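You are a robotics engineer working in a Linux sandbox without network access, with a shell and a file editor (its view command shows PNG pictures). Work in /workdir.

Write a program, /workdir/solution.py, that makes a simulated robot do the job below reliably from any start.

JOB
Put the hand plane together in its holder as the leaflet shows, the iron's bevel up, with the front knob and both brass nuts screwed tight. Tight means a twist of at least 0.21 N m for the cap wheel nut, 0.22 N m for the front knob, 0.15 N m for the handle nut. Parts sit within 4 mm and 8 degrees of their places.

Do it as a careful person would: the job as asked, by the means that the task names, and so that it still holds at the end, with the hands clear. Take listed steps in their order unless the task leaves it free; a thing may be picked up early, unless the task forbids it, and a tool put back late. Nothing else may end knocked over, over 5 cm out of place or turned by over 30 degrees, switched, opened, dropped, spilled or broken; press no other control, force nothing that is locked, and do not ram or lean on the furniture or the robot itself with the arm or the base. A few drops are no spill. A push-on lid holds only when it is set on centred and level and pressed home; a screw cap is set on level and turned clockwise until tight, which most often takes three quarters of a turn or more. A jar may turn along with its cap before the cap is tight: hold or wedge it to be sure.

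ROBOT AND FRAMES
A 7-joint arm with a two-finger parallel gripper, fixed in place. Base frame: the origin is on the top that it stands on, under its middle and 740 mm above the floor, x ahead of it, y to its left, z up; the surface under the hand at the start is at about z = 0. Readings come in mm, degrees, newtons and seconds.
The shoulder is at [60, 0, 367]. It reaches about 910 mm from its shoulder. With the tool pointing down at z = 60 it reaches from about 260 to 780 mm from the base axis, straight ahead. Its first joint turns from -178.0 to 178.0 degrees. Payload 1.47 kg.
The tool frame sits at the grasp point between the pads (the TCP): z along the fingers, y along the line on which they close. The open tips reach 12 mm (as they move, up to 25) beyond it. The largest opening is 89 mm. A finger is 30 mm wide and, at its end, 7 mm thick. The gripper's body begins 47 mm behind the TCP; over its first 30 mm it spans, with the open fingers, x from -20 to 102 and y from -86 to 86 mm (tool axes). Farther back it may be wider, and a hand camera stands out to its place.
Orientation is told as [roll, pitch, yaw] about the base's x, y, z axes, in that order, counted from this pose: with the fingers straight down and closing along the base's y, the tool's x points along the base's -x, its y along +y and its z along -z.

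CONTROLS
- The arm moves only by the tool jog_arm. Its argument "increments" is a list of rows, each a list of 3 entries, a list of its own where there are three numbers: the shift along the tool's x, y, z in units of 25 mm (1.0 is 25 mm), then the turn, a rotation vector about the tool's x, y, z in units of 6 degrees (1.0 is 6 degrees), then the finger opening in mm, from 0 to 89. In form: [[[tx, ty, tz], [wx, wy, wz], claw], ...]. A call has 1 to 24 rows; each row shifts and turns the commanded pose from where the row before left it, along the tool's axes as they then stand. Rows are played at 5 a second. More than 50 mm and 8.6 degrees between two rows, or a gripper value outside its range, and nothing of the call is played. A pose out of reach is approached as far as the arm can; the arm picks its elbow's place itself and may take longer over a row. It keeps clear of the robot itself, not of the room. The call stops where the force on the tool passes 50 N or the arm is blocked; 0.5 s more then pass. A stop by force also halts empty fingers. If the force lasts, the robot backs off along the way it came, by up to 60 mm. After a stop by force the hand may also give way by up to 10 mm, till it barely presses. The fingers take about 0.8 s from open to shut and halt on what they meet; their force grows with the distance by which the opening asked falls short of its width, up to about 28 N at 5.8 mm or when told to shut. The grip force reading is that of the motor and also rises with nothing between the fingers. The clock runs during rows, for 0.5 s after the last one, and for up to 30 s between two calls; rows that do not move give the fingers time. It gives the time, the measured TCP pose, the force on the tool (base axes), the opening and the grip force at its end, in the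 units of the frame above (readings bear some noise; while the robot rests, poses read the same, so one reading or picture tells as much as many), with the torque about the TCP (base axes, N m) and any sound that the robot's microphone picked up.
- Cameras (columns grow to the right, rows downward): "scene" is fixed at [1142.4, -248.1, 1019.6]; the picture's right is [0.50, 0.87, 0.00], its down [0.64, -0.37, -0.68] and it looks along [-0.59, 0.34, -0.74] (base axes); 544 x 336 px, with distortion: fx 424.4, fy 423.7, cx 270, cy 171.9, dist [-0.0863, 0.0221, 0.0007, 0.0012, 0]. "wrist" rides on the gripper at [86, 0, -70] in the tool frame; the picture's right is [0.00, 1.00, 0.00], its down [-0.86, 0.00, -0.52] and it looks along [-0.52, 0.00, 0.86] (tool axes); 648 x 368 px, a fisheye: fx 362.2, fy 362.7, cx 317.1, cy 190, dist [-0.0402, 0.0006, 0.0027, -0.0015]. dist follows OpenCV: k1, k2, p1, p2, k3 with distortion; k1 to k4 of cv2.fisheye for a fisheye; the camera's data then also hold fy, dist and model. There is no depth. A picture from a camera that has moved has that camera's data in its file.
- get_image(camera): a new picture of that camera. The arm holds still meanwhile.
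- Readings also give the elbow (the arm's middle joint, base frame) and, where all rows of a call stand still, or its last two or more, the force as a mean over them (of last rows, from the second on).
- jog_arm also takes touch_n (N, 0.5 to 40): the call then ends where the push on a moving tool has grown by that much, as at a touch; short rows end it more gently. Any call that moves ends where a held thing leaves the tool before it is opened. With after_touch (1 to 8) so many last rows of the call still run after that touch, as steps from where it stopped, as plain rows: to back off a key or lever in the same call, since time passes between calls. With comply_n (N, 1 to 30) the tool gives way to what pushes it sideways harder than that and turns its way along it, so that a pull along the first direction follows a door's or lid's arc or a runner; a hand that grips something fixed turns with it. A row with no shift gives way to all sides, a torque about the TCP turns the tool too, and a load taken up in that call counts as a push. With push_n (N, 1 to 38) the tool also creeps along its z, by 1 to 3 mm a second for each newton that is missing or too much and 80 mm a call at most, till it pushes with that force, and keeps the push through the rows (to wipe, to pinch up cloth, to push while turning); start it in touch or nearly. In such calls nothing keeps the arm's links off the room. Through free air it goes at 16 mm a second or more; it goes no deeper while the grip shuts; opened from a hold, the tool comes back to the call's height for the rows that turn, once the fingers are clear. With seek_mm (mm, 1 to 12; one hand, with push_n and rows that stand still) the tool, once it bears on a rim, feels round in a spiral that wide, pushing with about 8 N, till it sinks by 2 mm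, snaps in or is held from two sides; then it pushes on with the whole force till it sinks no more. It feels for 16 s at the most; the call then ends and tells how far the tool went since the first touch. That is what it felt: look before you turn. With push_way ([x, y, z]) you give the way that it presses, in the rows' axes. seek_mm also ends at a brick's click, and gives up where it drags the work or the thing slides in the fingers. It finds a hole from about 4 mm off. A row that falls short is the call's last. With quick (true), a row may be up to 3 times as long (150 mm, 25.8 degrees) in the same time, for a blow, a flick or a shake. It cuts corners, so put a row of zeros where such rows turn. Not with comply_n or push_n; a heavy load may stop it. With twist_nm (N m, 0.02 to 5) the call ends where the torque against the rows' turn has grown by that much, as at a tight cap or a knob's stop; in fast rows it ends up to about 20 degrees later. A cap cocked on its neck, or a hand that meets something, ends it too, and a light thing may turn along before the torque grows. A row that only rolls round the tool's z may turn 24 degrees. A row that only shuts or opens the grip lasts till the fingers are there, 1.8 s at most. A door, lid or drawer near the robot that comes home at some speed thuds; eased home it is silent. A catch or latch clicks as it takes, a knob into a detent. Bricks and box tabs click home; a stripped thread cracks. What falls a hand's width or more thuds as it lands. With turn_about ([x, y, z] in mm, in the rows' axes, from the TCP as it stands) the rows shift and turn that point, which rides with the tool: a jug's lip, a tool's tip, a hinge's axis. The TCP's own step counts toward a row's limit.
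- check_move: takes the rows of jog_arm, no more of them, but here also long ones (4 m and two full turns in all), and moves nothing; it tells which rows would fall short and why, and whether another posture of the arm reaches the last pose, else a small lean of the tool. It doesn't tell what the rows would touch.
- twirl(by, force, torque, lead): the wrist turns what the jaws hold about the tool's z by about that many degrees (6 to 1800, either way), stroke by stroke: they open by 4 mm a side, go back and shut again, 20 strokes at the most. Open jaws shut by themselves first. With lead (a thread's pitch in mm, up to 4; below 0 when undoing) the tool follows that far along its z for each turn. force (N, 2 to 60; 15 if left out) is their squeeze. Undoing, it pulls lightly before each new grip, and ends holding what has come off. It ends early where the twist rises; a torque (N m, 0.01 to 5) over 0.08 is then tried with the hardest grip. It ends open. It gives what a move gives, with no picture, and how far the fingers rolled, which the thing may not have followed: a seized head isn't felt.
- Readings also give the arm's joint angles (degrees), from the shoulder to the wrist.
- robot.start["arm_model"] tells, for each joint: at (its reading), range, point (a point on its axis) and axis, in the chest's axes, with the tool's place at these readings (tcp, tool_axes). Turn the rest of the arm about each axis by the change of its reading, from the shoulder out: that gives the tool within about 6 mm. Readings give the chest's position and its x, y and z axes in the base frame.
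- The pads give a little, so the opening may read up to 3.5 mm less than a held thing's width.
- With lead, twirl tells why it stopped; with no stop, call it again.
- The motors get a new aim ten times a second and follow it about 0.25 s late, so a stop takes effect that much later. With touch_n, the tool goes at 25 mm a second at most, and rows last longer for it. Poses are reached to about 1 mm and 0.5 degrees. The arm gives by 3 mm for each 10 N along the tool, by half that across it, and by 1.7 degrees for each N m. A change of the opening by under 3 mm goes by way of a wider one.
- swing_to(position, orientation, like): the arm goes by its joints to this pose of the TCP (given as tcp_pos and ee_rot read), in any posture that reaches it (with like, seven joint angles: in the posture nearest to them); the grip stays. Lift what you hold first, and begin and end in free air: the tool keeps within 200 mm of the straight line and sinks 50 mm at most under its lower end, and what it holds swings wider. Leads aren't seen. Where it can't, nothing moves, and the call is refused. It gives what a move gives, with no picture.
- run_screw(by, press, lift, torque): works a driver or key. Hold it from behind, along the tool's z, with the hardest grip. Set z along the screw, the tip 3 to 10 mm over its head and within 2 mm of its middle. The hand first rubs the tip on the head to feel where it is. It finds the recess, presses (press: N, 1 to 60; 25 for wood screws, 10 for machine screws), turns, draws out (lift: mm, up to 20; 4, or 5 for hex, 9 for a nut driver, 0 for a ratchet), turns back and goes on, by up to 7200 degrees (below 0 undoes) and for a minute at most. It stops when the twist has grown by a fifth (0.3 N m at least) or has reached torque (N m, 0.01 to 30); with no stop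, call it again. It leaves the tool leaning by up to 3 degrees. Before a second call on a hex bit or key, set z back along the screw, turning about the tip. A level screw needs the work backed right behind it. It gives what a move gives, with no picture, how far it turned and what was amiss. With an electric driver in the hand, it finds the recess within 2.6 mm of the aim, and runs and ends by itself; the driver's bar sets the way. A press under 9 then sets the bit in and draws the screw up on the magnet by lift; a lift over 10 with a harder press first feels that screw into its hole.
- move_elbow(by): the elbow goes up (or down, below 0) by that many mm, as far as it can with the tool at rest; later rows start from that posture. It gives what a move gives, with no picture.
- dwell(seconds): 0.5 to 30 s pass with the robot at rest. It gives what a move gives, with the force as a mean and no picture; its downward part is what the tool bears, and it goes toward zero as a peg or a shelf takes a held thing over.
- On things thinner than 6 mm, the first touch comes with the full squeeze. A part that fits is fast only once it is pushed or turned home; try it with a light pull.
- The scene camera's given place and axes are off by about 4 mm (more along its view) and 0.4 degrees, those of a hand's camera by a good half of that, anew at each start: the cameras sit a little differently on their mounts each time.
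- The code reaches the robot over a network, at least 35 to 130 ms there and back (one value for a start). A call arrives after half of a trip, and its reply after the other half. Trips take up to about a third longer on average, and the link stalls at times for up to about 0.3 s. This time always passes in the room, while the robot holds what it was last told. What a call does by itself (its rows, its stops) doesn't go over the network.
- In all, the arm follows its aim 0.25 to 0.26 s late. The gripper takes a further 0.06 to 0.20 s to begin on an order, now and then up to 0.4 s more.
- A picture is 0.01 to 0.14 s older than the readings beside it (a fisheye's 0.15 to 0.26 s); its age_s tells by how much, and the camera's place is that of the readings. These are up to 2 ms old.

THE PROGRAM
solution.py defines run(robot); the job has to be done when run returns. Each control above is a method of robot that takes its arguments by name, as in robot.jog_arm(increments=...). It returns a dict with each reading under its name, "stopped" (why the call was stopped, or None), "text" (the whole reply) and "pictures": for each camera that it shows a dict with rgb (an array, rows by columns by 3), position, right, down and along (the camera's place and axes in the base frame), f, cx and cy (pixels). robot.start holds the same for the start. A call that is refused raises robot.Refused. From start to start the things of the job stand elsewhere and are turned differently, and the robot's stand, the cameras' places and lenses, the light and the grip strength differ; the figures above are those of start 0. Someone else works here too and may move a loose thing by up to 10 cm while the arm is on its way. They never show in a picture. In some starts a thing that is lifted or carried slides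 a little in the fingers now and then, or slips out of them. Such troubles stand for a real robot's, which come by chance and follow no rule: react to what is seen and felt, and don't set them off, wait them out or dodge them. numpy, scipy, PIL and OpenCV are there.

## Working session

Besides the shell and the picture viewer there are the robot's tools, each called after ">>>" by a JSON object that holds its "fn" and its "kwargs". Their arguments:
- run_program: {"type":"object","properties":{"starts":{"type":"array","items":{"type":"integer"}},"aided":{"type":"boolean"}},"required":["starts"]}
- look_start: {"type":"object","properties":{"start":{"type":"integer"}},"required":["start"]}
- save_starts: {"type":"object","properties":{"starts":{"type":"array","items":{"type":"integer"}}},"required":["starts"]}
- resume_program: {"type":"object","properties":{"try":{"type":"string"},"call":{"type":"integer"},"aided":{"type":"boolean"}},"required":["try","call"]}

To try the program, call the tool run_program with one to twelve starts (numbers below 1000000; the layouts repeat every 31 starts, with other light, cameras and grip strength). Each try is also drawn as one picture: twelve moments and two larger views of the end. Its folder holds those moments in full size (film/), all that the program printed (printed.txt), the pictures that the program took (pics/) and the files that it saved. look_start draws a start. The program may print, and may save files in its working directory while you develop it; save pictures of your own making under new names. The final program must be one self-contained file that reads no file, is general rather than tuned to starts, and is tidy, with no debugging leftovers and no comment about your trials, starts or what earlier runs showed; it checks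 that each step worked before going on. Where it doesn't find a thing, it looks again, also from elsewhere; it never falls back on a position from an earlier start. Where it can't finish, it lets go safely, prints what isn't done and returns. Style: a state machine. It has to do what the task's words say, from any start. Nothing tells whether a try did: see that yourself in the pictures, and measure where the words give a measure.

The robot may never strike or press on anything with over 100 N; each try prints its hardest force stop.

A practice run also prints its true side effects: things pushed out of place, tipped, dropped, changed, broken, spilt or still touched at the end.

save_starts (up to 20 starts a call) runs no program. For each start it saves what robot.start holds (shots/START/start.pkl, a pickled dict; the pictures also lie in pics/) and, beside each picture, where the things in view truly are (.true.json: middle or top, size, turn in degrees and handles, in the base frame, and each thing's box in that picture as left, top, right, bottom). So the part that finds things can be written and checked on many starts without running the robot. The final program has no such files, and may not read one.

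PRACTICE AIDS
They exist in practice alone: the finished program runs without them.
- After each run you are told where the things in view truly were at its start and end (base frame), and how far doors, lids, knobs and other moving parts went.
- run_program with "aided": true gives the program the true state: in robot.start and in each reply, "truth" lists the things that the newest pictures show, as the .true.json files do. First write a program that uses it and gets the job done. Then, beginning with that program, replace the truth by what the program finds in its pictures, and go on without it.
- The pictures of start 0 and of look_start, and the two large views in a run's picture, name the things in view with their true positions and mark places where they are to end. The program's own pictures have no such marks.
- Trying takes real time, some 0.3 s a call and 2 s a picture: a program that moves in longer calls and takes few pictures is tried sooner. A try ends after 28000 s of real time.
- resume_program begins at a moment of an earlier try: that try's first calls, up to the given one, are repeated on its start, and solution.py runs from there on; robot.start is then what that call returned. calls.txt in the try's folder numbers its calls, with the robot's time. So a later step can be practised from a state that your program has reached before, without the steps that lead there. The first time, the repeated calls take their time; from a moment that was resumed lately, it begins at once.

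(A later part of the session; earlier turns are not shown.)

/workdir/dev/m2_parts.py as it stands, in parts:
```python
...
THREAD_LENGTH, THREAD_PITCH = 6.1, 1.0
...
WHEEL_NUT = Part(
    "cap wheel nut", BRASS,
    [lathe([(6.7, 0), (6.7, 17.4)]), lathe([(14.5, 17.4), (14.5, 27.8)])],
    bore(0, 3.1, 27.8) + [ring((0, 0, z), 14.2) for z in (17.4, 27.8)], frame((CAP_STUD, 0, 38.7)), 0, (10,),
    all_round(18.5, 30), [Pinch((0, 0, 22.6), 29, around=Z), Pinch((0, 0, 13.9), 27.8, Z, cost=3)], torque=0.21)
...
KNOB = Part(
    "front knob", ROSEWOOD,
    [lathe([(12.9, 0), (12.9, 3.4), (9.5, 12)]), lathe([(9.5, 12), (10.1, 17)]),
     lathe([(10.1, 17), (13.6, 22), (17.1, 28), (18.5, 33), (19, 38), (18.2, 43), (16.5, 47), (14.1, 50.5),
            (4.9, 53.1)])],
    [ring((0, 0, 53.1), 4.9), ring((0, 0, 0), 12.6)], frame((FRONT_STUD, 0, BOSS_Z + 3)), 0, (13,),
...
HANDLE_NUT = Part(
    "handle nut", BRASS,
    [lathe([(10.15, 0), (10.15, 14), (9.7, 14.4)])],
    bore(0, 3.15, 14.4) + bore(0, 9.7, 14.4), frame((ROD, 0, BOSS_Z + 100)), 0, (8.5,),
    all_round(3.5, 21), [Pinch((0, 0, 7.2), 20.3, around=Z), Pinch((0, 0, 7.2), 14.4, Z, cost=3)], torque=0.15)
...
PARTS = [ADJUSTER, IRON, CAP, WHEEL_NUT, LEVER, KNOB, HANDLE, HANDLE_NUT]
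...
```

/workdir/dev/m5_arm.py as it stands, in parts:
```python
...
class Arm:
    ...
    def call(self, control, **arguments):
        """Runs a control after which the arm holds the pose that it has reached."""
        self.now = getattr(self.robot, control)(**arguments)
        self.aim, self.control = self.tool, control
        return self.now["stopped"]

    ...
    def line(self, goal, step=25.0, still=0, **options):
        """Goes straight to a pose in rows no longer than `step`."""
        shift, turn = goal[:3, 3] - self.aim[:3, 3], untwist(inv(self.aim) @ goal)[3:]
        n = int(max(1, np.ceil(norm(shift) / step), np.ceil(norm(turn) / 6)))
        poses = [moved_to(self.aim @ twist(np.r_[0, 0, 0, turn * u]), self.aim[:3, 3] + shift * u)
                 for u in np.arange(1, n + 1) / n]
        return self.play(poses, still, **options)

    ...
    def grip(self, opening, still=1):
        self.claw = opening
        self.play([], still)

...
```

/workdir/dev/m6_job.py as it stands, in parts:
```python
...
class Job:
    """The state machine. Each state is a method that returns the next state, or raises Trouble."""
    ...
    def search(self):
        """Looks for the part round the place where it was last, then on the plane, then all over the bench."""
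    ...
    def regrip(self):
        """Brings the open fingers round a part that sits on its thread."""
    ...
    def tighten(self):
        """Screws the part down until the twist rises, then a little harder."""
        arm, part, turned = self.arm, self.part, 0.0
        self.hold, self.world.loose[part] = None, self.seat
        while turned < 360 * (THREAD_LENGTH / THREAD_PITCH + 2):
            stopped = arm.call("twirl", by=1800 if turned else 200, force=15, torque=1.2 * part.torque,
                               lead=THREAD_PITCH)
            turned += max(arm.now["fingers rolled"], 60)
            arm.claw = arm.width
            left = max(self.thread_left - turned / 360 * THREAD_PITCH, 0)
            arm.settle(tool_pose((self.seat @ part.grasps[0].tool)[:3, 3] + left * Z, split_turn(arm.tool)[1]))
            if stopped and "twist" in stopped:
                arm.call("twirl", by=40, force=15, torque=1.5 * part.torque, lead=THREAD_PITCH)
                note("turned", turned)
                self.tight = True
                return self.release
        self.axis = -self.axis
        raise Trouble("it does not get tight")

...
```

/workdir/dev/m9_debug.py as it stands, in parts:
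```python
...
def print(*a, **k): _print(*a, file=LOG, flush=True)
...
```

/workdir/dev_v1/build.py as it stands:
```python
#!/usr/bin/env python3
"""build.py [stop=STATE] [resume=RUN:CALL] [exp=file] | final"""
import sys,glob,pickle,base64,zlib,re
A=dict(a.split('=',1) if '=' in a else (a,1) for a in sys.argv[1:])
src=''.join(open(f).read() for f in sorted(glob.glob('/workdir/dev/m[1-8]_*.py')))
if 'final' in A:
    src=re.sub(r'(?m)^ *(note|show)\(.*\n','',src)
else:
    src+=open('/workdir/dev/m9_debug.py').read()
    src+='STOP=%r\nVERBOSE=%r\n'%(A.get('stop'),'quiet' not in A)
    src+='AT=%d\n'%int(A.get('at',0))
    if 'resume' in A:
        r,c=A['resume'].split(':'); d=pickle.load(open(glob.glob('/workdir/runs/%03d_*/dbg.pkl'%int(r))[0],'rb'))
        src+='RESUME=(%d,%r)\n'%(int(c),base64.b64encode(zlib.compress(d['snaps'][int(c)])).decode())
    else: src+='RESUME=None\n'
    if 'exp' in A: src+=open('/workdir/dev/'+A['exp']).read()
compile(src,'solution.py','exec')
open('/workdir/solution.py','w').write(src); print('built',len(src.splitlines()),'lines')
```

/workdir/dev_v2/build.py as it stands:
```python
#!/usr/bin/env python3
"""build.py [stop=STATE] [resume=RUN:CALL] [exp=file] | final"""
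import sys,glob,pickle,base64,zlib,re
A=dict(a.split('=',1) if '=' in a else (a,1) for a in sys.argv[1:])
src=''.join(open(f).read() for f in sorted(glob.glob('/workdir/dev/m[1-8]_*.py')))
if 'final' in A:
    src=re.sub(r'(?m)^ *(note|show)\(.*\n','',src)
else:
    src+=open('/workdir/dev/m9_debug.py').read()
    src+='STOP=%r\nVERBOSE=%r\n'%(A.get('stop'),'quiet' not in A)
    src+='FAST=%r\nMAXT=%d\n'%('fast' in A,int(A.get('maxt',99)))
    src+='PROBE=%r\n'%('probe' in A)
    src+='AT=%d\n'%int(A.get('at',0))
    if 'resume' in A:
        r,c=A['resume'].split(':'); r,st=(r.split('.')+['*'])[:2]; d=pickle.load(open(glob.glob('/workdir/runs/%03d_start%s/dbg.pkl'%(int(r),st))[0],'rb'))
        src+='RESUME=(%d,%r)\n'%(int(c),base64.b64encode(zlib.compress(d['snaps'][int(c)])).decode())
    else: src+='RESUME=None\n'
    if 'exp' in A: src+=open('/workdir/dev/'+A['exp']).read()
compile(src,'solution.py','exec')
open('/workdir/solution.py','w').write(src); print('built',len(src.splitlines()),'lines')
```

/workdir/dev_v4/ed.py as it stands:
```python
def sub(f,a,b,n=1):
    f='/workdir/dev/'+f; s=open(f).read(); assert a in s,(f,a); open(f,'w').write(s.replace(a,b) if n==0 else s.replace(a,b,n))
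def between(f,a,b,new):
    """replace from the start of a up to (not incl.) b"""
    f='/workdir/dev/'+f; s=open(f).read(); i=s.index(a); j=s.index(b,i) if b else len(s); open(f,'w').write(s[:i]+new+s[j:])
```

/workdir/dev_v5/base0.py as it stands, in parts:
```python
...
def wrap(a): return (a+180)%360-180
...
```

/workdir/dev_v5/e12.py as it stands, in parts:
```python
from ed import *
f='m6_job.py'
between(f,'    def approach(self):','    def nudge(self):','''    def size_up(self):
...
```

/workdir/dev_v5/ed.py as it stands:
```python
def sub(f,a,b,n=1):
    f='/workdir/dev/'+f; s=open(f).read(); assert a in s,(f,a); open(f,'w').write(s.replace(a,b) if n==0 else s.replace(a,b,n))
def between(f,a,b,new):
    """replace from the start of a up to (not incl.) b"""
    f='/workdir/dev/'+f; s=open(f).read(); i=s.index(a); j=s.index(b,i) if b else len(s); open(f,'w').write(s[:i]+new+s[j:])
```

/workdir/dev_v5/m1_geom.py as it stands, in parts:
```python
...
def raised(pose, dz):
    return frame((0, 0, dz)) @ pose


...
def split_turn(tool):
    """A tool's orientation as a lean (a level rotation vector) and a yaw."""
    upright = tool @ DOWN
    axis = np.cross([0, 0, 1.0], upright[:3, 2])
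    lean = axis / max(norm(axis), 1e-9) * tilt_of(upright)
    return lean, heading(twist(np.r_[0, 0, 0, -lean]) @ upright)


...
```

```bash
cd /workdir; for s in 62 67 72; do echo == $s; grep -h "twirl" runs/033_start$s/log.txt | sed -e 's/tcp_pos[^|]*|//; s/ee_rot[^|]*|//' | cut -c1-330 | grep -v "'by': 200" | tail -8; done; for s in $(seq 62 73); do echo -n "$s: "; grep -h "'by': 40" runs/033_start$s/log.txt | grep -c "twist at the wrist rose"; done
```

```text
== 62
    #226 twirl {'by': 40, 'force': 15, 'torque': 0.315, 'lead': 1.0} t: 520.0 |   mean force: [0.09, -0.07, -0.04] | moment: [0.02, 0.01, -0.02] | gripper_width: 44.9 | fingers rolled: 40.0 | strokes: 1
    #362 twirl {'by': 1800, 'force': 15, 'torque': 0.264, 'lead': 1.0} t: 804.8 |   mean force: [-0.06, -0.16, -0.06] | moment: [0.0, -0.01, 0.01] | gripper_width: 54.5 | fingers rolled: 940.0 | strokes: 6
    #369 twirl {'by': 1800, 'force': 15, 'torque': 0.264, 'lead': 1.0} t: 871.6 |   mean force: [-0.24, 0.14, -0.02] | moment: [-0.01, -0.02, -0.02] | gripper_width: 54.5 | fingers rolled: 900.0 | strokes: 6
    #373 twirl {'by': 1800, 'force': 15, 'torque': 0.264, 'lead': 1.0} t: 898.5 |   mean force: [0.09, -0.05, -0.1] | moment: [0.01, 0.01, 0.02] | gripper_width: 54.6 | fingers rolled: 134.0 | strokes: 3 | stopped: the twist at the wrist rose to the torque asked for
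    #376 twirl {'by': 40, 'force': 15, 'torque': 0.33, 'lead': 1.0} t: 912.8 |   mean force: [0.13, -0.01, 0.19] | moment: [-0.01, 0.03, -0.01] | gripper_width: 54.6 | fingers rolled: 1.0 | strokes: 2 | stopped: the twist at the wrist rose to the torque asked for
    #454 twirl {'by': 1800, 'force': 15, 'torque': 0.18, 'lead': 1.0} t: 1097.6 |   mean force: [0.1, -0.14, -0.17] | moment: [-0.05, 0.02, 0.02] | gripper_width: 31.9 | fingers rolled: 1120.0 | strokes: 7
    #459 twirl {'by': 1800, 'force': 15, 'torque': 0.18, 'lead': 1.0} t: 1167.4 |   mean force: [-0.01, 0.16, 0.01] | moment: [-0.01, 0.02, 0.0] | gripper_width: 31.5 | fingers rolled: 852.0 | strokes: 7 | stopped: the twist at the wrist rose to the torque asked for
    #464 twirl {'by': 40, 'force': 15, 'torque': 0.22499999999999998, 'lead': 1.0} t: 1177.5 |   mean force: [-0.09, -0.1, 0.1] | moment: [-0.03, -0.01, -0.02] | gripper_width: 31.5 | fingers rolled: 40.0 | strokes: 1
== 67
    #453 twirl {'by': 40, 'force': 15, 'torque': 0.315, 'lead': 1.0} t: 1013.7 |   mean force: [-0.06, 0.13, 0.0] | moment: [-0.04, -0.02, 0.01] | gripper_width: 45.1 | fingers rolled: 40.0 | strokes: 1
    #580 twirl {'by': 1800, 'force': 15, 'torque': 0.264, 'lead': 1.0} t: 1286.9 |   mean force: [-0.34, -0.04, -0.23] | moment: [0.04, 0.02, -0.01] | gripper_width: 54.7 | fingers rolled: 940.0 | strokes: 6
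    #582 twirl {'by': 1800, 'force': 15, 'torque': 0.264, 'lead': 1.0} t: 1348.9 |   mean force: [-0.03, -0.22, 0.1] | moment: [-0.02, 0.02, 0.01] | gripper_width: 54.7 | fingers rolled: 900.0 | strokes: 6
    #589 twirl {'by': 1800, 'force': 15, 'torque': 0.264, 'lead': 1.0} t: 1378.8 |   mean force: [0.07, -0.05, -0.11] | moment: [-0.01, 0.0, 0.01] | gripper_width: 54.7 | fingers rolled: 135.0 | strokes: 3 | stopped: the twist at the wrist rose to the torque asked for
    #596 twirl {'by': 40, 'force': 15, 'torque': 0.33, 'lead': 1.0} t: 1396.8 |   mean force: [0.3, -0.12, 0.02] | moment: [0.0, 0.04, 0.0] | gripper_width: 54.7 | fingers rolled: 1.0 | strokes: 2 | stopped: the twist at the wrist rose to the torque asked for
    #735 twirl {'by': 1800, 'force': 15, 'torque': 0.18, 'lead': 1.0} t: 1696.5 |   mean force: [-0.07, -0.13, 0.07] | moment: [0.03, 0.01, 0.0] | gripper_width: 31.4 | fingers rolled: 1130.0 | strokes: 7
    #739 twirl {'by': 1800, 'force': 15, 'torque': 0.18, 'lead': 1.0} t: 1772.0 |   mean force: [0.09, 0.02, -0.02] | moment: [0.0, 0.02, -0.02] | gripper_width: 31.4 | fingers rolled: 840.0 | strokes: 8 | stopped: the twist at the wrist rose to the torque asked for
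    #746 twirl {'by': 40, 'force': 15, 'torque': 0.22499999999999998, 'lead': 1.0} t: 1784.9 |   mean force: [-0.13, -0.08, 0.0] | moment: [0.01, 0.0, -0.02] | gripper_width: 31.4 | fingers rolled: 40.0 | strokes: 1
== 72
    #441 twirl {'by': 40, 'force': 15, 'torque': 0.315, 'lead': 1.0} t: 958.3 |   mean force: [0.18, 0.02, 0.01] | moment: [-0.03, 0.01, -0.01] | gripper_width: 44.7 | fingers rolled: 2.0 | strokes: 2 | stopped: the twist at the wrist rose to the torque asked for
    #566 twirl {'by': 1800, 'force': 15, 'torque': 0.264, 'lead': 1.0} t: 1204.1 |   mean force: [-0.21, -0.15, -0.2] | moment: [-0.01, 0.01, 0.0] | gripper_width: 54.4 | fingers rolled: 1010.0 | strokes: 7
    #573 twirl {'by': 1800, 'force': 15, 'torque': 0.264, 'lead': 1.0} t: 1271.7 |   mean force: [-0.07, 0.12, 0.09] | moment: [0.02, -0.02, -0.01] | gripper_width: 54.4 | fingers rolled: 900.0 | strokes: 6
    #580 twirl {'by': 1800, 'force': 15, 'torque': 0.264, 'lead': 1.0} t: 1300.5 |   mean force: [0.11, 0.05, 0.07] | moment: [0.0, 0.06, 0.01] | gripper_width: 54.1 | fingers rolled: 42.0 | strokes: 2 | stopped: the twist at the wrist rose to the torque asked for
    #582 twirl {'by': 40, 'force': 15, 'torque': 0.33, 'lead': 1.0} t: 1313.7 |   mean force: [-0.14, 0.19, 0.03] | moment: [-0.01, 0.06, 0.03] | gripper_width: 54.1 | fingers rolled: 1.0 | strokes: 2 | stopped: the twist at the wrist rose to the torque asked for
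    #719 twirl {'by': 1800, 'force': 15, 'torque': 0.18, 'lead': 1.0} t: 1591.2 |   mean force: [-0.08, -0.08, 0.35] | moment: [0.0, -0.01, 0.03] | gripper_width: 32.2 | fingers rolled: 990.0 | strokes: 7
    #726 twirl {'by': 1800, 'force': 15, 'torque': 0.18, 'lead': 1.0} t: 1672.9 |   mean force: [0.0, 0.18, -0.3] | moment: [0.02, 0.0, -0.02] | gripper_width: 31.6 | fingers rolled: 991.0 | strokes: 8 | stopped: the twist at the wrist rose to the torque asked for
    #728 twirl {'by': 40, 'force': 15, 'torque': 0.22499999999999998, 'lead': 1.0} t: 1686.4 |   mean force: [0.19, 0.01, 0.02] | moment: [0.01, 0.02, 0.01] | gripper_width: 31.9 | fingers rolled: 18.0 | strokes: 2 | stopped: the twist at the wrist rose to the torque asked for
62: 1
63: 1
64: 2
65: 1
66: 1
67: 1
68: 3
69: 1
70: 2
71: 1
72: 3
73: 2
```

```bash
cd /workdir; for s in $(seq 62 73); do echo "== $s"; grep -h "TROUBLE" runs/033_start$s/log.txt | cut -c1-190; done
```

```text
== 62
   TROUBLE pick mouth lever it does not lie where it was seen
== 63
== 64
   TROUBLE carry cap wheel nut the arm was stopped on its way (stopped in row 8: the held thing left the tool; the commanded pose is now the measured one)
   TROUBLE insert plane handle it has shifted in the fingers
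   TROUBLE insert plane handle it has shifted in the fingers
   TROUBLE carry handle nut the arm was stopped on its way (stopped in row 8: the held thing left the tool; the commanded pose is now the measured one)
   TROUBLE pick handle nut the fingers did not close on it
== 65
   TROUBLE pick cap wheel nut the fingers did not close on it
== 66
   TROUBLE carry lever cap the arm was stopped on its way (stopped in row 8: the held thing left the tool; the commanded pose is now the measured one)
== 67
   TROUBLE carry cap wheel nut the arm was stopped on its way (stopped in row 11: the held thing left the tool; the commanded pose is now the measured one)
   TROUBLE carry cap wheel nut the arm was stopped on its way (stopped in row 2: the held thing left the tool; the commanded pose is now the measured one)
   TROUBLE put_down cap wheel nut it found no way there; nothing moved
   TROUBLE put_down cap wheel nut the arm was stopped on its way (stopped in row 1: the held thing left the tool; the commanded pose is now the measured one)
   TROUBLE carry cap wheel nut the arm was stopped on its way (stopped in row 11: the held thing left the tool; the commanded pose is now the measured one)
   TROUBLE pick mouth lever the hand was stopped in lifting (stopped in row 9: the held thing left the tool; the commanded pose is now the measured one)
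   TROUBLE insert mouth lever it has slipped out of the fingers
   TROUBLE carry handle nut the arm was stopped on its way (stopped in row 8: the held thing left the tool; the commanded pose is now the measured one)
== 68
   TROUBLE carry plane iron the arm was stopped on its way (stopped in row 9: the held thing left the tool; the commanded pose is now the measured one)
   TROUBLE pick lever cap the hand was stopped in lifting (stopped in row 9: the held thing left the tool; the commanded pose is now the measured one)
   TROUBLE pick mouth lever the hand was stopped in lifting (stopped in row 8: the held thing left the tool; the commanded pose is now the measured one)
   TROUBLE carry mouth lever the arm was stopped on its way (stopped in row 13: the held thing left the tool; the commanded pose is now the measured one)
== 69
== 70
   TROUBLE survey depth adjuster the arm did not get where it was sent
== 71
== 72
   TROUBLE carry cap wheel nut the arm was stopped on its way (stopped in row 7: the held thing left the tool; the commanded pose is now the measured one)
   TROUBLE pick cap wheel nut the hand was stopped in lifting (stopped in row 9: the held thing left the tool; the commanded pose is now the measured one)
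   TROUBLE pick cap wheel nut the hand was stopped in lifting (stopped in row 9: the held thing left the tool; the commanded pose is now the measured one)
   TROUBLE carry cap wheel nut the arm was stopped on its way (stopped in row 17: the held thing left the tool; the commanded pose is now the measured one)
   TROUBLE put_down handle nut the arm was stopped on its way (stopped in row 7: the held thing left the tool; the commanded pose is now the measured one)
== 73
   TROUBLE carry plane iron the arm was stopped on its way (stopped in row 7: the held thing left the tool; the commanded pose is now the measured one)
   TROUBLE pick front knob it does not lie where it was seen
   TROUBLE insert front knob it has shifted in the fingers
   TROUBLE carry handle nut the arm was stopped on its way (stopped in row 12: the held thing left the tool; the commanded pose is now the measured one)
```

View /workdir/runs/033_start67/film.png

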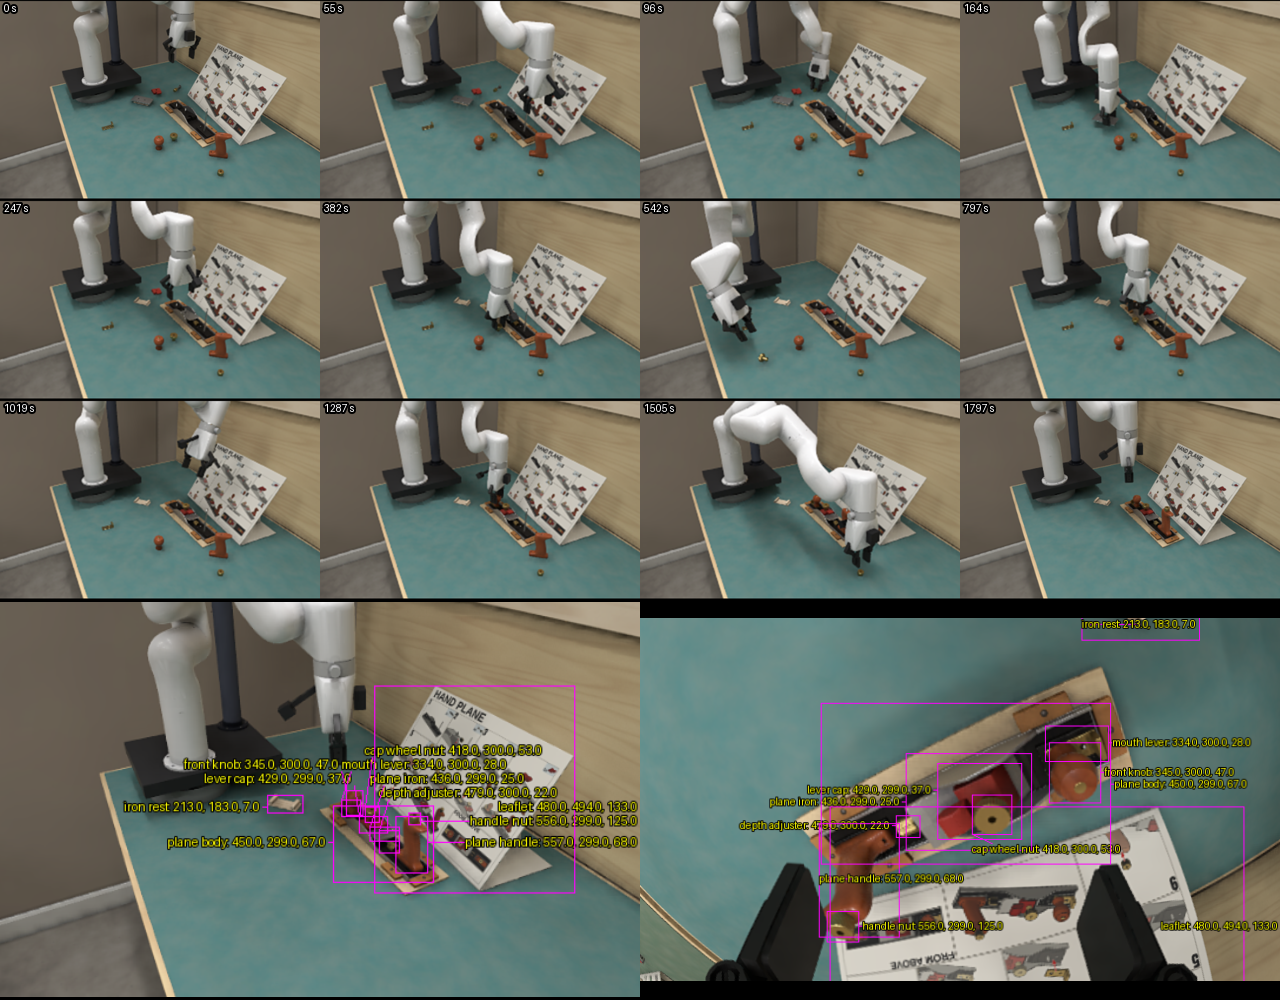

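```bash
cd /workdir; grep -h " twirl " runs/02[7-9]*/log.txt runs/03*/log.txt | grep -o "stopped: .*" | sort | uniq -c; for d in runs/027* runs/029* runs/032* runs/033*; do g=$(grep -h gripped $d/log.txt | tail -1 | awk '{print $3}'); echo -n "$(basename $d) grip $g : "; grep -h " twirl " $d/log.txt | python3 -c "
import sys,re
out=[]
for l in sys.stdin:
    by=re.search(r\"'by': (\d+)\",l)[1]; tq=float(re.search(r\"'torque': ([\d.]+)\",l)[1]); r=re.search(r'rolled: ([-\d.]+)',l)[1]; st='stopped' in l
    if by=='40': out.append('%.2f:%s%s'%(tq,r[:-2],'S' if st else '-'))
print(' '.join(out))"; done; cat dev/x5.py; grep -n "^\[.*\] \(tighten\|release\)" runs/033_start62/log.txt; sed -n 215,228p runs/033_start62/calls.txt | cut -c1-200
```

```text
    196 stopped: the twist at the wrist rose to the torque asked for
027_start12 grip 27.30 : 0.32:2S 0.33:0S 0.22:17S
027_start14 grip 28.10 : 0.32:21S 0.33:1S 0.22:40-
027_start15 grip 19.20 : 0.32:40- 0.33:1S 0.22:40-
027_start16 grip  : 
027_start17 grip 26.90 : 0.32:40- 0.33:1S 0.22:40-
027_start19 grip 24.30 : 0.32:40- 0.33:2S 0.22:40-
027_start20 grip 26.30 : 0.32:1S 0.33:1S 0.22:40-
027_start26 grip 28.00 : 
027_start6 grip 23.90 : 0.32:21S 0.33:1S 0.22:40-
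027_start8 grip 27.80 : 0.32:40- 0.33:1S 0.22:40-
029_start0 grip 27.80 : 0.32:2S 0.33:2S 0.22:40-
029_start1 grip 28.40 : 0.32:40- 0.33:2S 0.22:40-
029_start16 grip 27.90 : 0.32:1S 0.33:0S 0.22:40-
029_start21 grip 21.90 : 
029_start22 grip 23.50 : 0.32:21S 0.33:1S 0.22:40-
029_start24 grip 27.60 : 0.32:17S 0.33:1S 0.22:17S
029_start25 grip  : 
029_start26 grip 28.10 : 0.32:21S 0.33:1S 0.22:40-
029_start27 grip 22.10 : 0.32:40- 0.33:1S 0.22:40-
029_start28 grip 28.20 : 0.32:1S 0.33:1S 0.22:40-
029_start29 grip 28.20 : 0.32:1S 0.33:1S 0.22:40-
029_start3 grip 28.10 : 0.32:1S 0.33:1S 0.22:22S
032_start25 grip 28.50 : 0.32:1S 0.33:1S
032_start33 grip 23.90 : 0.32:40- 0.33:1S
032_start35 grip 27.40 : 0.32:1S 0.33:1S 0.22:17S
032_start36 grip 28.00 : 0.32:20S 0.33:1S 0.22:40-
032_start38 grip 28.30 : 0.32:40- 0.33:1S 0.22:40-
032_start40 grip 24.20 : 0.32:2S 0.33:1S 0.22:40-
032_start41 grip 28.00 : 0.32:2S 0.33:2S 0.22:40-
032_start42 grip 27.80 : 0.32:1S 0.33:1S
032_start44 grip 27.80 : 0.32:21S 0.33:1S 0.22:40-
032_start49 grip 27.70 : 0.32:40- 0.33:2S 0.22:40-
032_start54 grip 27.50 : 0.32:40- 0.33:1S
032_start61 grip 26.10 : 0.32:1S 0.33:1S 0.22:40-
033_start62 grip 28.30 : 0.32:40- 0.33:1S 0.22:40-
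033_start63 grip 22.90 : 0.32:40- 0.33:1S 0.22:40-
033_start64 grip 28.60 : 0.32:40- 0.33:1S 0.22:17S
033_start65 grip 27.80 : 0.32:40- 0.33:7S 0.22:40-
033_start66 grip 28.00 : 0.32:40- 0.33:2S 0.22:40-
033_start67 grip 24.00 : 0.32:40- 0.33:1S 0.22:40-
033_start68 grip 28.00 : 0.32:1S 0.33:1S 0.22:18S
033_start69 grip 25.80 : 0.32:40- 0.33:1S 0.22:40-
033_start70 grip 27.80 : 0.32:21S 0.33:1S 0.22:40-
033_start71 grip 26.90 : 0.32:40- 0.33:1S 0.22:40-
033_start72 grip 27.50 : 0.32:2S 0.33:1S 0.22:18S
033_start73 grip 27.80 : 0.32:17S 0.33:1S 0.22:40-
_tighten = Job.tighten
def tighten(self):
    key = 'letgo' + self.part.name
    if key not in DBG and (int(abs(self.world.holder[0, 3]) * 100) + PARTS.index(self.part)) % 3 == 0:
        DBG[key] = 1; print('   LETGO')
        self.arm.grip(self.grasp.width + 14, 2); self.arm.line(raised(self.arm.tool, 40), 10); self.hold = None
        raise Trouble('test drop')
    return _tighten(self)
Job.tighten = tighten
27:[67 t=118 v22] release depth adjuster
49:[116 t=186 v34] release plane iron
77:[179 t=286 v48] release lever cap
94:[215 t=335 v56] tighten cap wheel nut
101:[226 t=520 v56] release cap wheel nut
163:[325 t=681 v80] release mouth lever
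182:[359 t=725 v89] tighten front knob
189:[376 t=913 v89] release front knob
211:[416 t=970 v101] release plane handle
230:[451 t=1012 v110] tighten handle nut
236:[464 t=1178 v110] release handle nut
215 334.9 s get_image
216 352.1 s twirl
217 353.1 s jog_arm
218 354.0 s jog_arm
219 355.0 s jog_arm
220 415.8 s twirl
221 416.8 s jog_arm
222 417.8 s jog_arm
223 479.5 s twirl
224 480.5 s jog_arm
225 513.7 s twirl
226 520.0 s twirl
227 521.0 s jog_arm
228 522.5 s jog_arm
```

```bash
cd /workdir; cat > dev/z1.py <<'E'
import numpy as np
NAME='cap wheel nut'; T=0.21
def run(robot):
    def yaw():
        r=robot.get_image(camera='wrist'); a=[(t['yaw'],t['centre']) for t in r.get('truth',[]) if t['name']==NAME]
        if not a:
            r=robot.get_image(camera='scene'); a=[(t['yaw'],t['centre']) for t in r.get('truth',[]) if t['name']==NAME]
        return a
    print('start',yaw())
    for by,f,k in ((40,15,1.5),(20,60,1.0),(20,60,1.2),(20,60,1.5),(20,60,1.5),(40,60,1.5)):
        r=robot.twirl(by=by,force=f,torque=k*T,lead=1.0)
        print(by,f,k,'rolled',r.get('fingers rolled'),'strokes',r.get('strokes'),r['stopped'],[l for l in r['text'].split('\n') if 'sound' in l or 'hear' in l],yaw())
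E
cp dev/z1.py solution.py
```

```text
(no output)
```

>>> {"fn": "resume_program", "kwargs": {"try": "033_start62", "call": 225, "aided": true}}

```text
start 62: the program ran to its end; ended at 592 s after 13 calls; force stops 0; side effects: none; picture: runs/034_start62/film.png
truly, at the start (base frame, mm): depth adjuster middle [305.0, 146.0, 10.0], turned 123.0 degrees; plane iron middle [171.0, 269.0, 16.0], turned 17.0 degrees; lever cap middle [225.0, 397.0, 10.0], turned 16.0 degrees; mouth lever middle [678.0, 380.0, 10.0], turned -108.0 degrees; plane handle middle [574.0, 255.0, 50.0], turned 17.0 degrees; cap wheel nut middle [456.0, 242.0, 14.0], turned -107.0 degrees; front knob middle [669.0, 253.0, 27.0], turned -23.0 degrees; handle nut middle [720.0, 257.0, 8.0], turned 0.0 degrees
truly, at the end (base frame, mm): depth adjuster middle [479.0, 350.0, 22.0], turned 0.0 degrees; plane iron middle [436.0, 350.0, 26.0], turned 0.0 degrees; lever cap middle [429.0, 349.0, 37.0], turned 0.0 degrees; mouth lever middle [678.0, 380.0, 10.0], turned -108.0 degrees; plane handle middle [574.0, 255.0, 50.0], turned 17.0 degrees; cap wheel nut middle [418.0, 349.0, 53.0], turned 99.0 degrees; front knob middle [669.0, 253.0, 27.0], turned -23.0 degrees; handle nut middle [720.0, 257.0, 8.0], turned 0.0 degrees; plane body middle [450.0, 349.0, 67.0], turned 0.0 degrees; leaflet middle [347.0, 551.0, 133.0], turned -1.0 degrees; iron rest middle [172.0, 269.0, 7.0], turned 17.0 degrees
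start [(111.0, [418.0, 349.0, 53.0])]
40 15 1.5 rolled 1.0 strokes 2 the twist at the wrist rose to the torque asked for [] [(107.0, [418.0, 349.0, 53.0])]
20 60 1.0 rolled 1.0 strokes 2 the twist at the wrist rose to the torque asked for [] [(106.0, [418.0, 349.0, 53.0])]
20 60 1.2 rolled 1.0 strokes 2 the twist at the wrist rose to the torque asked for [] [(104.0, [418.0, 349.0, 53.0])]
20 60 1.5 rolled 20.0 strokes 2 None [] [(102.0, [418.0, 349.0, 53.0])]
20 60 1.5 rolled 2.0 strokes 2 the twist at the wrist rose to the torque asked for [] [(100.0, [418.0, 349.0, 53.0])]
40 60 1.5 rolled 14.0 strokes 2 the twist at the wrist rose to the torque asked for [] [(99.0, [418.0, 349.0, 53.0])]
```

```bash
cd /workdir; tail -8 runs/033_start62/log.txt | cut -c1-200; cat > dev/x6.py <<'E'
def EXPERIMENT(job):
    arm, world = job.arm, job.world
    def yaw(part):
        for cam in ('wrist', 'scene'):
            r = arm.robot.get_image(camera=cam); a = [(t['yaw'], t['centre'][2]) for t in r.get('truth', []) if t['name'] == part.name]
            if a: return a[0]
    for part in (HANDLE_NUT, KNOB, WHEEL_NUT):
        Job.part = property(lambda s, part=part: part)
        world.fitted = [p for p in PARTS if p is not part]; world.loose = {part: job.seat}
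        job.regrip()
        print(part.name, 'as left', yaw(part))
        def roll(step, n, **o):
            arm.now = arm.robot.jog_arm(increments=[[[0, 0, 0], [0, 0, step / 6], 0.0]] * n, **o); arm.aim = arm.tool
            return arm.now['stopped']
        def regrab():
            arm.aim = arm.tool; arm.grip(part.grasps[0].width + 8, 2); arm.grip(0, 3)
        regrab()
        roll(-2, 20); print('  undone', yaw(part), 'tool', split_turn(arm.tool)[1])
        for T in (0.04, 0.07, 0.10, 0.13, 0.16, 0.19, 0.22, 0.25, 0.28, 0.31):
            if T > 1.55 * part.torque: break
            regrab(); y0 = split_turn(arm.tool)[1]; m0 = arm.now['moment'][2]
            for k in range(4):
                st = roll(0.5, 24, twist_nm=T)
                if st or k == 0 and T > 0.1: break
            print('  T %.2f' % T, 'rolled %.1f' % wrap(y0 - split_turn(arm.tool)[1]), bool(st), 'moment', m0, arm.now['moment'][2], yaw(part))
        arm.grip(part.grasps[0].width + 10, 2); arm.line(raised(arm.tool, 50), 12)
E
grep -n "^\[" runs/033_start62/log.txt | tail -2
```

```text
    #464 twirl {'by': 40, 'force': 15, 'torque': 0.22499999999999998, 'lead': 1.0} t: 1177.5 | tcp_pos: [556.2, 350.0, 146.6] | ee_rot: [-0.3, 0.1, 90.1] | mean force: [-0.09, -0.1, 0.1] | moment: [-0
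   turned 2172.00
[464 t=1178 v110] release handle nut
[466 t=1180 v110] inspect handle nut
   seated [ 0.21 -0.7   0.18 -0.38 -0.25 -0.  ] 0.88 3
The plane is assembled.
END calls 476 t 1191.6 pictures 113 cpu 54
FITTED 8 troubles 1
236:[464 t=1178 v110] release handle nut
237:[466 t=1180 v110] inspect handle nut
```

```bash
cd /workdir/dev; ./build.py resume=33.62:466 exp=x6.py
```

```text
built 2083 lines
```

>>> {"fn": "resume_program", "kwargs": {"try": "033_start62", "call": 466, "aided": true}}

```text
start 62: the program ran to its end; ended at 1408 s after 148 calls; force stops 0; side effects: none; picture: runs/035_start62/film.png
truly, at the start (base frame, mm): depth adjuster middle [305.0, 146.0, 10.0], turned 123.0 degrees; plane iron middle [171.0, 269.0, 16.0], turned 17.0 degrees; lever cap middle [225.0, 397.0, 10.0], turned 16.0 degrees; mouth lever middle [678.0, 380.0, 10.0], turned -108.0 degrees; plane handle middle [574.0, 255.0, 50.0], turned 17.0 degrees; cap wheel nut middle [456.0, 242.0, 14.0], turned -107.0 degrees; front knob middle [669.0, 253.0, 27.0], turned -23.0 degrees; handle nut middle [720.0, 257.0, 8.0], turned 0.0 degrees
truly, at the end (base frame, mm): depth adjuster middle [479.0, 350.0, 22.0], turned 0.0 degrees; plane iron middle [436.0, 350.0, 26.0], turned 0.0 degrees; lever cap middle [429.0, 349.0, 37.0], turned 0.0 degrees; mouth lever middle [333.0, 349.0, 28.0], turned 0.0 degrees; plane handle middle [555.0, 350.0, 68.0], turned 0.0 degrees; cap wheel nut middle [418.0, 349.0, 53.0], turned 103.0 degrees; front knob middle [345.0, 349.0, 47.0], turned -98.0 degrees; handle nut middle [556.0, 349.0, 125.0], turned 17.0 degrees; plane body middle [450.0, 349.0, 67.0], turned 0.0 degrees; leaflet middle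 [347.0, 551.0, 133.0], turned -1.0 degrees; iron rest middle [172.0, 269.0, 7.0], turned 17.0 degrees
END calls 614 t 1407.7 pictures 3 cpu 1 ; FITTED 7 troubles 0
```

```bash
cd /workdir; grep -v "^    #" runs/035_start62/log.txt | cut -c1-200
```

```text
[466 t=0 v3] regrip handle nut
handle nut as left (17.0, 125.0)
  undone (17.0, 125.0) tool 130.0
  T 0.04 rolled 0.1 True moment -0.02 0.02 (17.0, 125.0)
  T 0.07 rolled 0.2 True moment -0.05 0.0 (17.0, 125.0)
  T 0.10 rolled 0.2 True moment -0.02 -0.01 (17.0, 125.0)
  T 0.13 rolled 0.2 True moment 0.01 0.01 (17.0, 125.0)
  T 0.16 rolled 0.3 True moment 0.03 -0.07 (17.0, 125.0)
  T 0.19 rolled 0.9 True moment -0.02 -0.01 (17.0, 125.0)
  T 0.22 rolled 2.9 True moment 0.02 0.1 (17.0, 125.0)
[504 t=1226 v3] regrip front knob
front knob as left (-106.0, 47.0)
  undone (-66.0, 48.0) tool 130.3003490673568
  T 0.04 rolled 7.4 True moment 0.01 -0.04 (-74.0, 48.0)
  T 0.07 rolled 3.1 True moment 0.01 -0.04 (-77.0, 47.0)
  T 0.10 rolled 7.0 True moment 0.0 -0.08 (-84.0, 47.0)
  T 0.13 rolled 3.0 True moment 0.04 -0.08 (-87.0, 47.0)
  T 0.16 rolled 1.5 True moment 0.04 -0.11 (-88.0, 47.0)
  T 0.19 rolled 2.7 True moment 0.06 0.01 (-90.0, 47.0)
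  T 0.22 rolled 1.8 True moment -0.03 0.05 (-92.0, 47.0)
  T 0.25 rolled 2.2 True moment 0.05 0.03 (-94.0, 47.0)
  T 0.28 rolled 2.1 True moment 0.02 0.11 (-95.0, 47.0)
  T 0.31 rolled 2.8 True moment 0.12 -0.05 (-98.0, 47.0)
[559 t=1311 v3] regrip cap wheel nut
cap wheel nut as left (106.0, 53.0)
  undone (146.0, 53.0) tool 129.7999127334931
  T 0.04 rolled 0.5 True moment 0.01 -0.03 (146.0, 53.0)
  T 0.07 rolled 6.5 True moment 0.01 0.04 (140.0, 53.0)
  T 0.10 rolled 6.7 True moment -0.06 -0.09 (133.0, 53.0)
  T 0.13 rolled 8.1 True moment -0.06 -0.1 (127.0, 53.0)
  T 0.16 rolled 10.0 True moment 0.03 0.0 (119.0, 53.0)
  T 0.19 rolled 0.8 True moment -0.01 -0.02 (119.0, 53.0)
  T 0.22 rolled 4.5 True moment 0.05 -0.03 (115.0, 53.0)
  T 0.25 rolled 4.7 True moment 0.03 0.07 (111.0, 53.0)
  T 0.28 rolled 11.3 False moment 0.0 0.36 (104.0, 53.0)
  T 0.31 rolled 0.4 True moment 0.08 0.06 (103.0, 53.0)
END calls 614 t 1407.7 pictures 3 cpu 1
FITTED 7 troubles 0
```

```bash
cd /workdir; cat > dev/t26.py <<'E'
import pickle,glob,sys,re
for g in sys.argv[1:]:
  for d in sorted(glob.glob('/workdir/runs/%s*'%g)):
    try: D=pickle.load(open(d+'/dbg.pkl','rb'))
    except Exception: continue
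    grip=[l.split()[2] for l in open(d+'/log.txt') if 'gripped' in l][-1:]
    out=[]
    for name in ('cap wheel nut','front knob','handle nut'):
        V=D['views']; ins=[i for i,v in enumerate(V) if v['state']=='insert '+name]; insp=[i for i,v in enumerate(V) if v['state']=='inspect '+name]
        if not ins or not insp or name not in V[ins[-1]]['truth']: out.append('   -    '); continue
        a=V[ins[-1]]['truth'][name]; b=V[insp[-1]]['truth'][name]
        out.append('%4.0f z%3.0f'%((a['yaw']-b['yaw']+180)%360-180,a['centre'][2]))
    print(d.split('/')[-1].ljust(12),grip,' | '.join(out))
E
python3 dev/t26.py 027 029 032 | sort -k2
```

```text
027_start6   ['23.90']   77 z 59 |   26 z 53 |   11 z131
027_start8   ['27.80']   81 z 59 |   24 z 53 |   14 z131
029_start0   ['27.80']   84 z 59 |   22 z 53 |   14 z131
029_start3   ['28.10']   74 z 59 |   18 z 53 |   13 z131
029_start1   ['28.40']   76 z 59 |   24 z 53 |   11 z131
027_start15  ['19.20']   84 z 59 |   23 z 53 |   11 z131
029_start21  ['21.90']    -     |    -     |    -    
029_start27  ['22.10']   72 z 59 |   83 z 55 |   13 z131
029_start22  ['23.50']   89 z 59 |   27 z 53 |   13 z131
032_start33  ['23.90']   85 z 59 |   25 z 53 |    -    
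032_start40  ['24.20']   56 z 59 |   24 z 53 |   13 z131
027_start19  ['24.30']   75 z 59 |   24 z 53 |   12 z131
032_start61  ['26.10']   78 z 59 |   22 z 53 |   15 z131
027_start20  ['26.30']   84 z 59 |   34 z 53 |   15 z131
027_start17  ['26.90']   76 z 59 |   25 z 53 |   13 z131
027_start12  ['27.30']   79 z 59 |   30 z 53 |   14 z131
032_start35  ['27.40']   78 z 59 |   24 z 53 |   14 z131
032_start54  ['27.50']   87 z 59 |   31 z 53 |    -    
029_start24  ['27.60']   64 z 59 |   19 z 55 |   14 z131
032_start49  ['27.70']   84 z 59 |   25 z 53 |   15 z131
032_start44  ['27.80']   75 z 59 |   23 z 53 |   13 z131
032_start42  ['27.80']   84 z 59 |   25 z 53 |    -    
029_start16  ['27.90']   89 z 59 |   29 z 53 |   13 z131
027_start26  ['28.00']    -     |    -     |    -    
032_start36  ['28.00']   85 z 59 |   88 z 53 |   14 z131
032_start41  ['28.00']   88 z 59 |   17 z 53 |   16 z131
029_start26  ['28.10']   69 z 59 |   23 z 53 |   12 z131
027_start14  ['28.10']   89 z 59 |   24 z 53 |   13 z131
029_start28  ['28.20']   85 z 59 |   23 z 53 |   15 z131
029_start29  ['28.20']   86 z 59 |   23 z 53 |   14 z131
032_start38  ['28.30']   78 z 59 |   24 z 53 |   16 z131
032_start25  ['28.50']   77 z 59 |   23 z 53 |    -    
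027_start16  []    -     |    -     |    -    
029_start25  []    -     |    -     |    -    
```

```bash
cd /workdir; head -20 runs/033_start70/log.txt | cut -c1-250; head -16 runs/033_start70/calls.txt; echo; grep -n -B12 -A14 "found no way" runs/033_start67/log.txt | cut -c1-220; echo; grep -n -B9 -A12 "TROUBLE insert plane handle" runs/033_start64/log.txt | cut -c1-200; echo;  grep -n -B9 -A12 "TROUBLE pick cap" runs/033_start65/log.txt | cut -c1-200
```

```text
[0 t=0 v0] find_holder depth adjuster
   holder 0.86 leaflet 0.96 [-24. 100.   0.   0.   0.   8.]
[3 t=1 v1] survey depth adjuster
   TROUBLE survey depth adjuster the arm did not get where it was sent
depth adjuster: the arm did not get where it was sent
[9 t=17 v3] recover depth adjuster
[11 t=19 v3] find_holder depth adjuster
   holder 0.87 leaflet 0.93 [-31.83  99.97   0.     0.     0.     8.  ]
[14 t=20 v4] survey depth adjuster
   stock plane iron 0.99 front knob 0.96 plane iron 0.96- front knob 0.95- lever cap 0.94 lever cap 0.94- front knob 0.93- mouth lever 0.91 plane iron 0.91- plane handle 0.91 front knob 0.90- handle nut 0.90 cap wheel nut 0.89 lever cap 0.87-
[22 t=29 v7] calibrate depth adjuster
   calibrated 6 3 37 [-1.04 -1.07  2.95 -0.35  0.17 -0.03] [450.12 349.81] 0.02
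   studs 0.75 -0.01
[46 t=77 v16] size_up depth adjuster
   stock front knob 0.97 front knob 0.95- mouth lever 0.89 depth adjuster 0.85 depth adjuster 0.81- lever cap 0.80 mouth lever 0.62- lever cap 0.57- mouth lever 0.57- depth adjuster 0.57- plane iron 0.53- mouth lever 0.53- plane iron 0.52- depth adju
[50 t=85 v18] approach depth adjuster
   grasp True w 18 lean 14.00 cost 0.00 stood True
   stock cap wheel nut 0.81 depth adjuster 0.77 depth adjuster 0.69- mouth lever 0.64- front knob 0.62- mouth lever 0.52- mouth lever 0.50-
   located [393.95 250.09] -38.93 0.65
[53 t=92 v19] pick depth adjuster
1 0.9 s jog_arm
2 1.0 s get_image
3 1.1 s get_image
4 7.5 s jog_arm
5 11.2 s jog_arm
6 11.3 s get_image
7 13.5 s jog_arm
8 13.5 s get_image
9 17.0 s jog_arm
10 17.9 s jog_arm
11 18.9 s jog_arm
12 19.9 s jog_arm
13 19.9 s get_image
14 20.0 s get_image
15 21.9 s move_elbow
16 23.2 s jog_arm

144-      hypothesis tilt 175 yaw -19 low -1.0 share 0.76 iou 0.92 [481.27 190.82  14.01]
145-   found 0.91 69 70 71
146-[246 t=417 v72] resume cap wheel nut
147-[246 t=417 v72] approach cap wheel nut
148-   grasp False w 29 lean 40.03 cost 30.11 stood False
149-[248 t=426 v72] pick cap wheel nut
150-   located [482.08 190.21] -18.66 0.60
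151-   gripped 29.80 23.80 [0.0, 0.7, 0.8] [-0.58 -0.56 -0.33  0.08 -0.02 -0.1 ]
152-   lifted 29.80 [0.1, 0.5, -1.3]
153-[255 t=435 v74] put_down cap wheel nut
154-   hold 0.00 0.00 match 0.91 width 29.80 gap 33.63
155-   unwound [ 60.6 -17.  -42.2 159.  -10.2  -4.6 174.5] [-125.0, 9.1, 148.1, 117.7, -5.1, 70.2, 144.2]
156:   TROUBLE put_down cap wheel nut it found no way there; nothing moved
157:cap wheel nut: it found no way there; nothing moved
158-[262 t=473 v75] recover cap wheel nut
159-[263 t=474 v75] put_down cap wheel nut
160-   hold 0.00 -0.20 match 0.83 width 29.80 gap 325.17
161-    #267 stopped stopped in row 6: the force on the tool changed by
162-   put down [-1.42  1.37  0.58 -0.1  -0.13 -0.07] tilt 79.80 low 8.76
163-[271 t=492 v76] search cap wheel nut
164-   unwound [ 33.9  66.5 -49.6  50.4  -1.1 120.9 137.3] [-116.4, 10.1, 140.2, 117.4, -6.6, 70.7, 142.7]
165-   swung [21.2, -7.5, -0.3, 117.4, 0.2, 70.4, 137.2] None
166-   examine [542.02 -41.75  10.  ]
167-   exam 2
168-      hypothesis tilt 91 yaw 128 low 0.5 share 0.80 iou 0.93 [542.33 -41.83  15.19]
169-      hypothesis tilt 91 yaw -111 low 1.1 share 0.32 iou 0.72 [535.69 -42.28  15.86]
170-      hypothesis tilt 97 yaw -164 low -0.4 share 0.36 iou 0.73 [540.3  -47.39  15.75]
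171-      hypothesis tilt 51 yaw -95 low 0.1 share 0.35 iou 0.72 [535.97 -41.77  14.1 ]

262-   stock plane handle 0.89 plane handle 0.64-
263-   located [644.11 133.55] -70.87 0.81
264-[476 t=1119 v110] pick plane handle
265-   located [644.27 133.72] -70.85 0.73
266-   gripped 24.40 28.50 [0.3, 0.6, -0.7] [ 0.02 -0.83 -0.19  0.1  -0.1  -0.25]
267-   lifted 24.40 [-0.5, 0.1, -0.4]
268-[484 t=1129 v112] carry plane handle
269-[486 t=1134 v112] insert plane handle
270-   hold 0.00 15.35 match 0.89 width 24.40 gap 106.27
271:   TROUBLE insert plane handle it has shifted in the fingers
272-plane handle: it has shifted in the fingers
273-[487 t=1134 v113] recover plane handle
274-[489 t=1138 v113] put_down plane handle
275-   hold 0.00 15.35 match 0.88 width 24.40 gap 152.44
276-    #494 stopped stopped in row 6: the force on the tool changed by
277-   put down [-1.91 -0.97  0.25  0.2   0.   -0.  ] tilt 0.20 low -0.29
278-[497 t=1149 v114] size_up plane handle
279-   stock handle nut 0.88 plane handle 0.84 plane handle 0.83- plane handle 0.65- plane handle 0.57-
280-[503 t=1165 v116] approach plane handle
281-   grasp True w 24 lean 0.00 cost 0.00 stood True
282-   stock handle nut 0.88 plane handle 0.87 plane handle 0.73-
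283-   located [521.46 137.54] -0.36 0.76
284-[506 t=1169 v117] pick plane handle
285-   located [521.54 137.67] -0.09 0.68
286-   gripped 24.20 27.50 [-0.7, -1.2, 1.5] [-0.76 -0.17 -0.39 -0.2   0.2  -0.09]
287-   lifted 24.20 [0.3, 0.1, -0.3]
288-[519 t=1184 v119] carry plane handle
289-[520 t=1188 v119] insert plane handle
290-   hold 0.00 10.00 match 0.95 width 24.20 gap 112.60
291:   TROUBLE insert plane handle it has shifted in the fingers
292-plane handle: it has shifted in the fingers
293-[521 t=1188 v120] recover plane handle
294-[523 t=1192 v120] put_down plane handle
295-   hold 0.00 10.00 match 0.97 width 24.20 gap 158.70
296-    #527 stopped stopped in row 5: the force on the tool changed by
297-   put down [-0.86 -0.77 -0.2  -0.1  -0.1  -0.  ] tilt 0.14 low 0.13
298-[530 t=1202 v121] size_up plane handle
299-   stock handle nut 0.87 plane handle 0.87 plane handle 0.82- plane handle 0.61- plane handle 0.58-
300-[536 t=1218 v123] approach plane handle
301-   grasp True w 24 lean 0.00 cost 0.00 stood True
302-   stock handle nut 0.90 plane handle 0.86 plane handle 0.67-
303-   located [520.58 139.67] -0.08 0.70

73-   seated [-0.72 -0.24  0.22 -0.03  0.84  0.04] 0.67 3
74-[169 t=274 v48] size_up cap wheel nut
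75-[169 t=274 v48] approach cap wheel nut
76-   grasp True w 30 lean 0.00 cost 0.00 stood True
77-   stock mouth lever 0.91 cap wheel nut 0.84 mouth lever 0.65-
78-   located [534.73 -40.4 ] 0.00 0.91
79-[172 t=276 v49] pick cap wheel nut
80-   located [534.76 -40.12] 0.00 0.84
81-   gripped 0.20 22.40 [-0.4, 0.4, 0.4] [ 0.02  0.41  0.03  0.2   0.2  -0.  ]
82:   TROUBLE pick cap wheel nut the fingers did not close on it
83-cap wheel nut: the fingers did not close on it
84-[178 t=284 v50] recover cap wheel nut
85-[181 t=289 v50] search cap wheel nut
86-   examine [609.25 -35.71  10.  ]
87-   exam 0
88-      hypothesis tilt 1 yaw -150 low -0.5 share 0.91 iou 0.96 [603.06 -38.54  13.54]
89-      hypothesis tilt 35 yaw 50 low 1.1 share 0.52 iou 0.86 [604.59 -42.15  16.31]
90-      hypothesis tilt 36 yaw -121 low -0.3 share 0.53 iou 0.84 [602.69 -33.52  14.93]
91-      hypothesis tilt 120 yaw -9 low 0.3 share 0.39 iou 0.77 [604.27 -35.78  19.78]
92-      hypothesis tilt 133 yaw 6 low 0.1 share 0.29 iou 0.73 [600.93 -37.37  20.21]
93-      hypothesis tilt 134 yaw -174 low 0.1 share 0.22 iou 0.73 [604.97 -37.07  20.1 ]
94-      hypothesis tilt 1 yaw 0 low -0.5 share 0.92 iou 0.96 [603.07 -38.54  13.52]
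```

```bash
cd /workdir/dev; python3 - <<'E'
from ed import *
sub('m6_job.py','''arm.call("twirl", by=40, force=15, torque=1.5 * part.torque, lead=THREAD_PITCH)''','''arm.call("twirl", by=40, force=60, torque=1.5 * part.torque, lead=THREAD_PITCH)''')
sub('m6_job.py','''"""Screws the part down until the twist rises, then a little harder."""''','''"""Screws the part down till the twist passes what is asked, then a little more with the hardest grip."""''')
E
cat > x7.py <<'E'
def EXPERIMENT(job):
    arm, world = job.arm, job.world
    job.run(job.find_holder)
    if len(world.fitted) < 8: return
    def yaw(part):
        for cam in ('wrist', 'scene'):
            r = arm.robot.get_image(camera=cam); a = [(t['yaw'], t['centre'][2]) for t in r.get('truth', []) if t['name'] == part.name]
            if a: return a[0]
    for part in (HANDLE_NUT, KNOB, WHEEL_NUT):
        Job.part = property(lambda s, part=part: part)
        world.fitted = [p for p in PARTS if p is not part]; world.loose = {part: job.seat}
        job.regrip()
        print('M', part.name, 'as left', yaw(part))
        def roll(step, n, **o):
            arm.now = arm.robot.jog_arm(increments=[[[0, 0, 0], [0, 0, step / 6], 0.0]] * n, **o); arm.aim = arm.tool
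            return arm.now['stopped']
        def regrab():
            arm.aim = arm.tool; arm.grip(part.grasps[0].width + 8, 2); arm.grip(0, 3)
        regrab()
        y = yaw(part); roll(-2, 20); print('M  undone', yaw(part), 'grip', arm.now['grip_force'])
        if abs(wrap(yaw(part)[0] - y[0])) > 5:
          for T in (0.6, 0.8, 1.0, 1.0, 1.0, 1.2):
            regrab(); y0 = split_turn(arm.tool)[1]
            for k in range(3):
                st = roll(0.5, 24, twist_nm=T * part.torque)
                if st: break
            print('M  T %.1fx' % T, 'rolled %.1f' % wrap(y0 - split_turn(arm.tool)[1]), bool(st), yaw(part))
        arm.grip(part.grasps[0].width + 10, 2); arm.line(raised(arm.tool, 50), 12)
    world.fitted = list(PARTS)
E
./build.py exp=x7.py
```

```text
built 2086 lines
```

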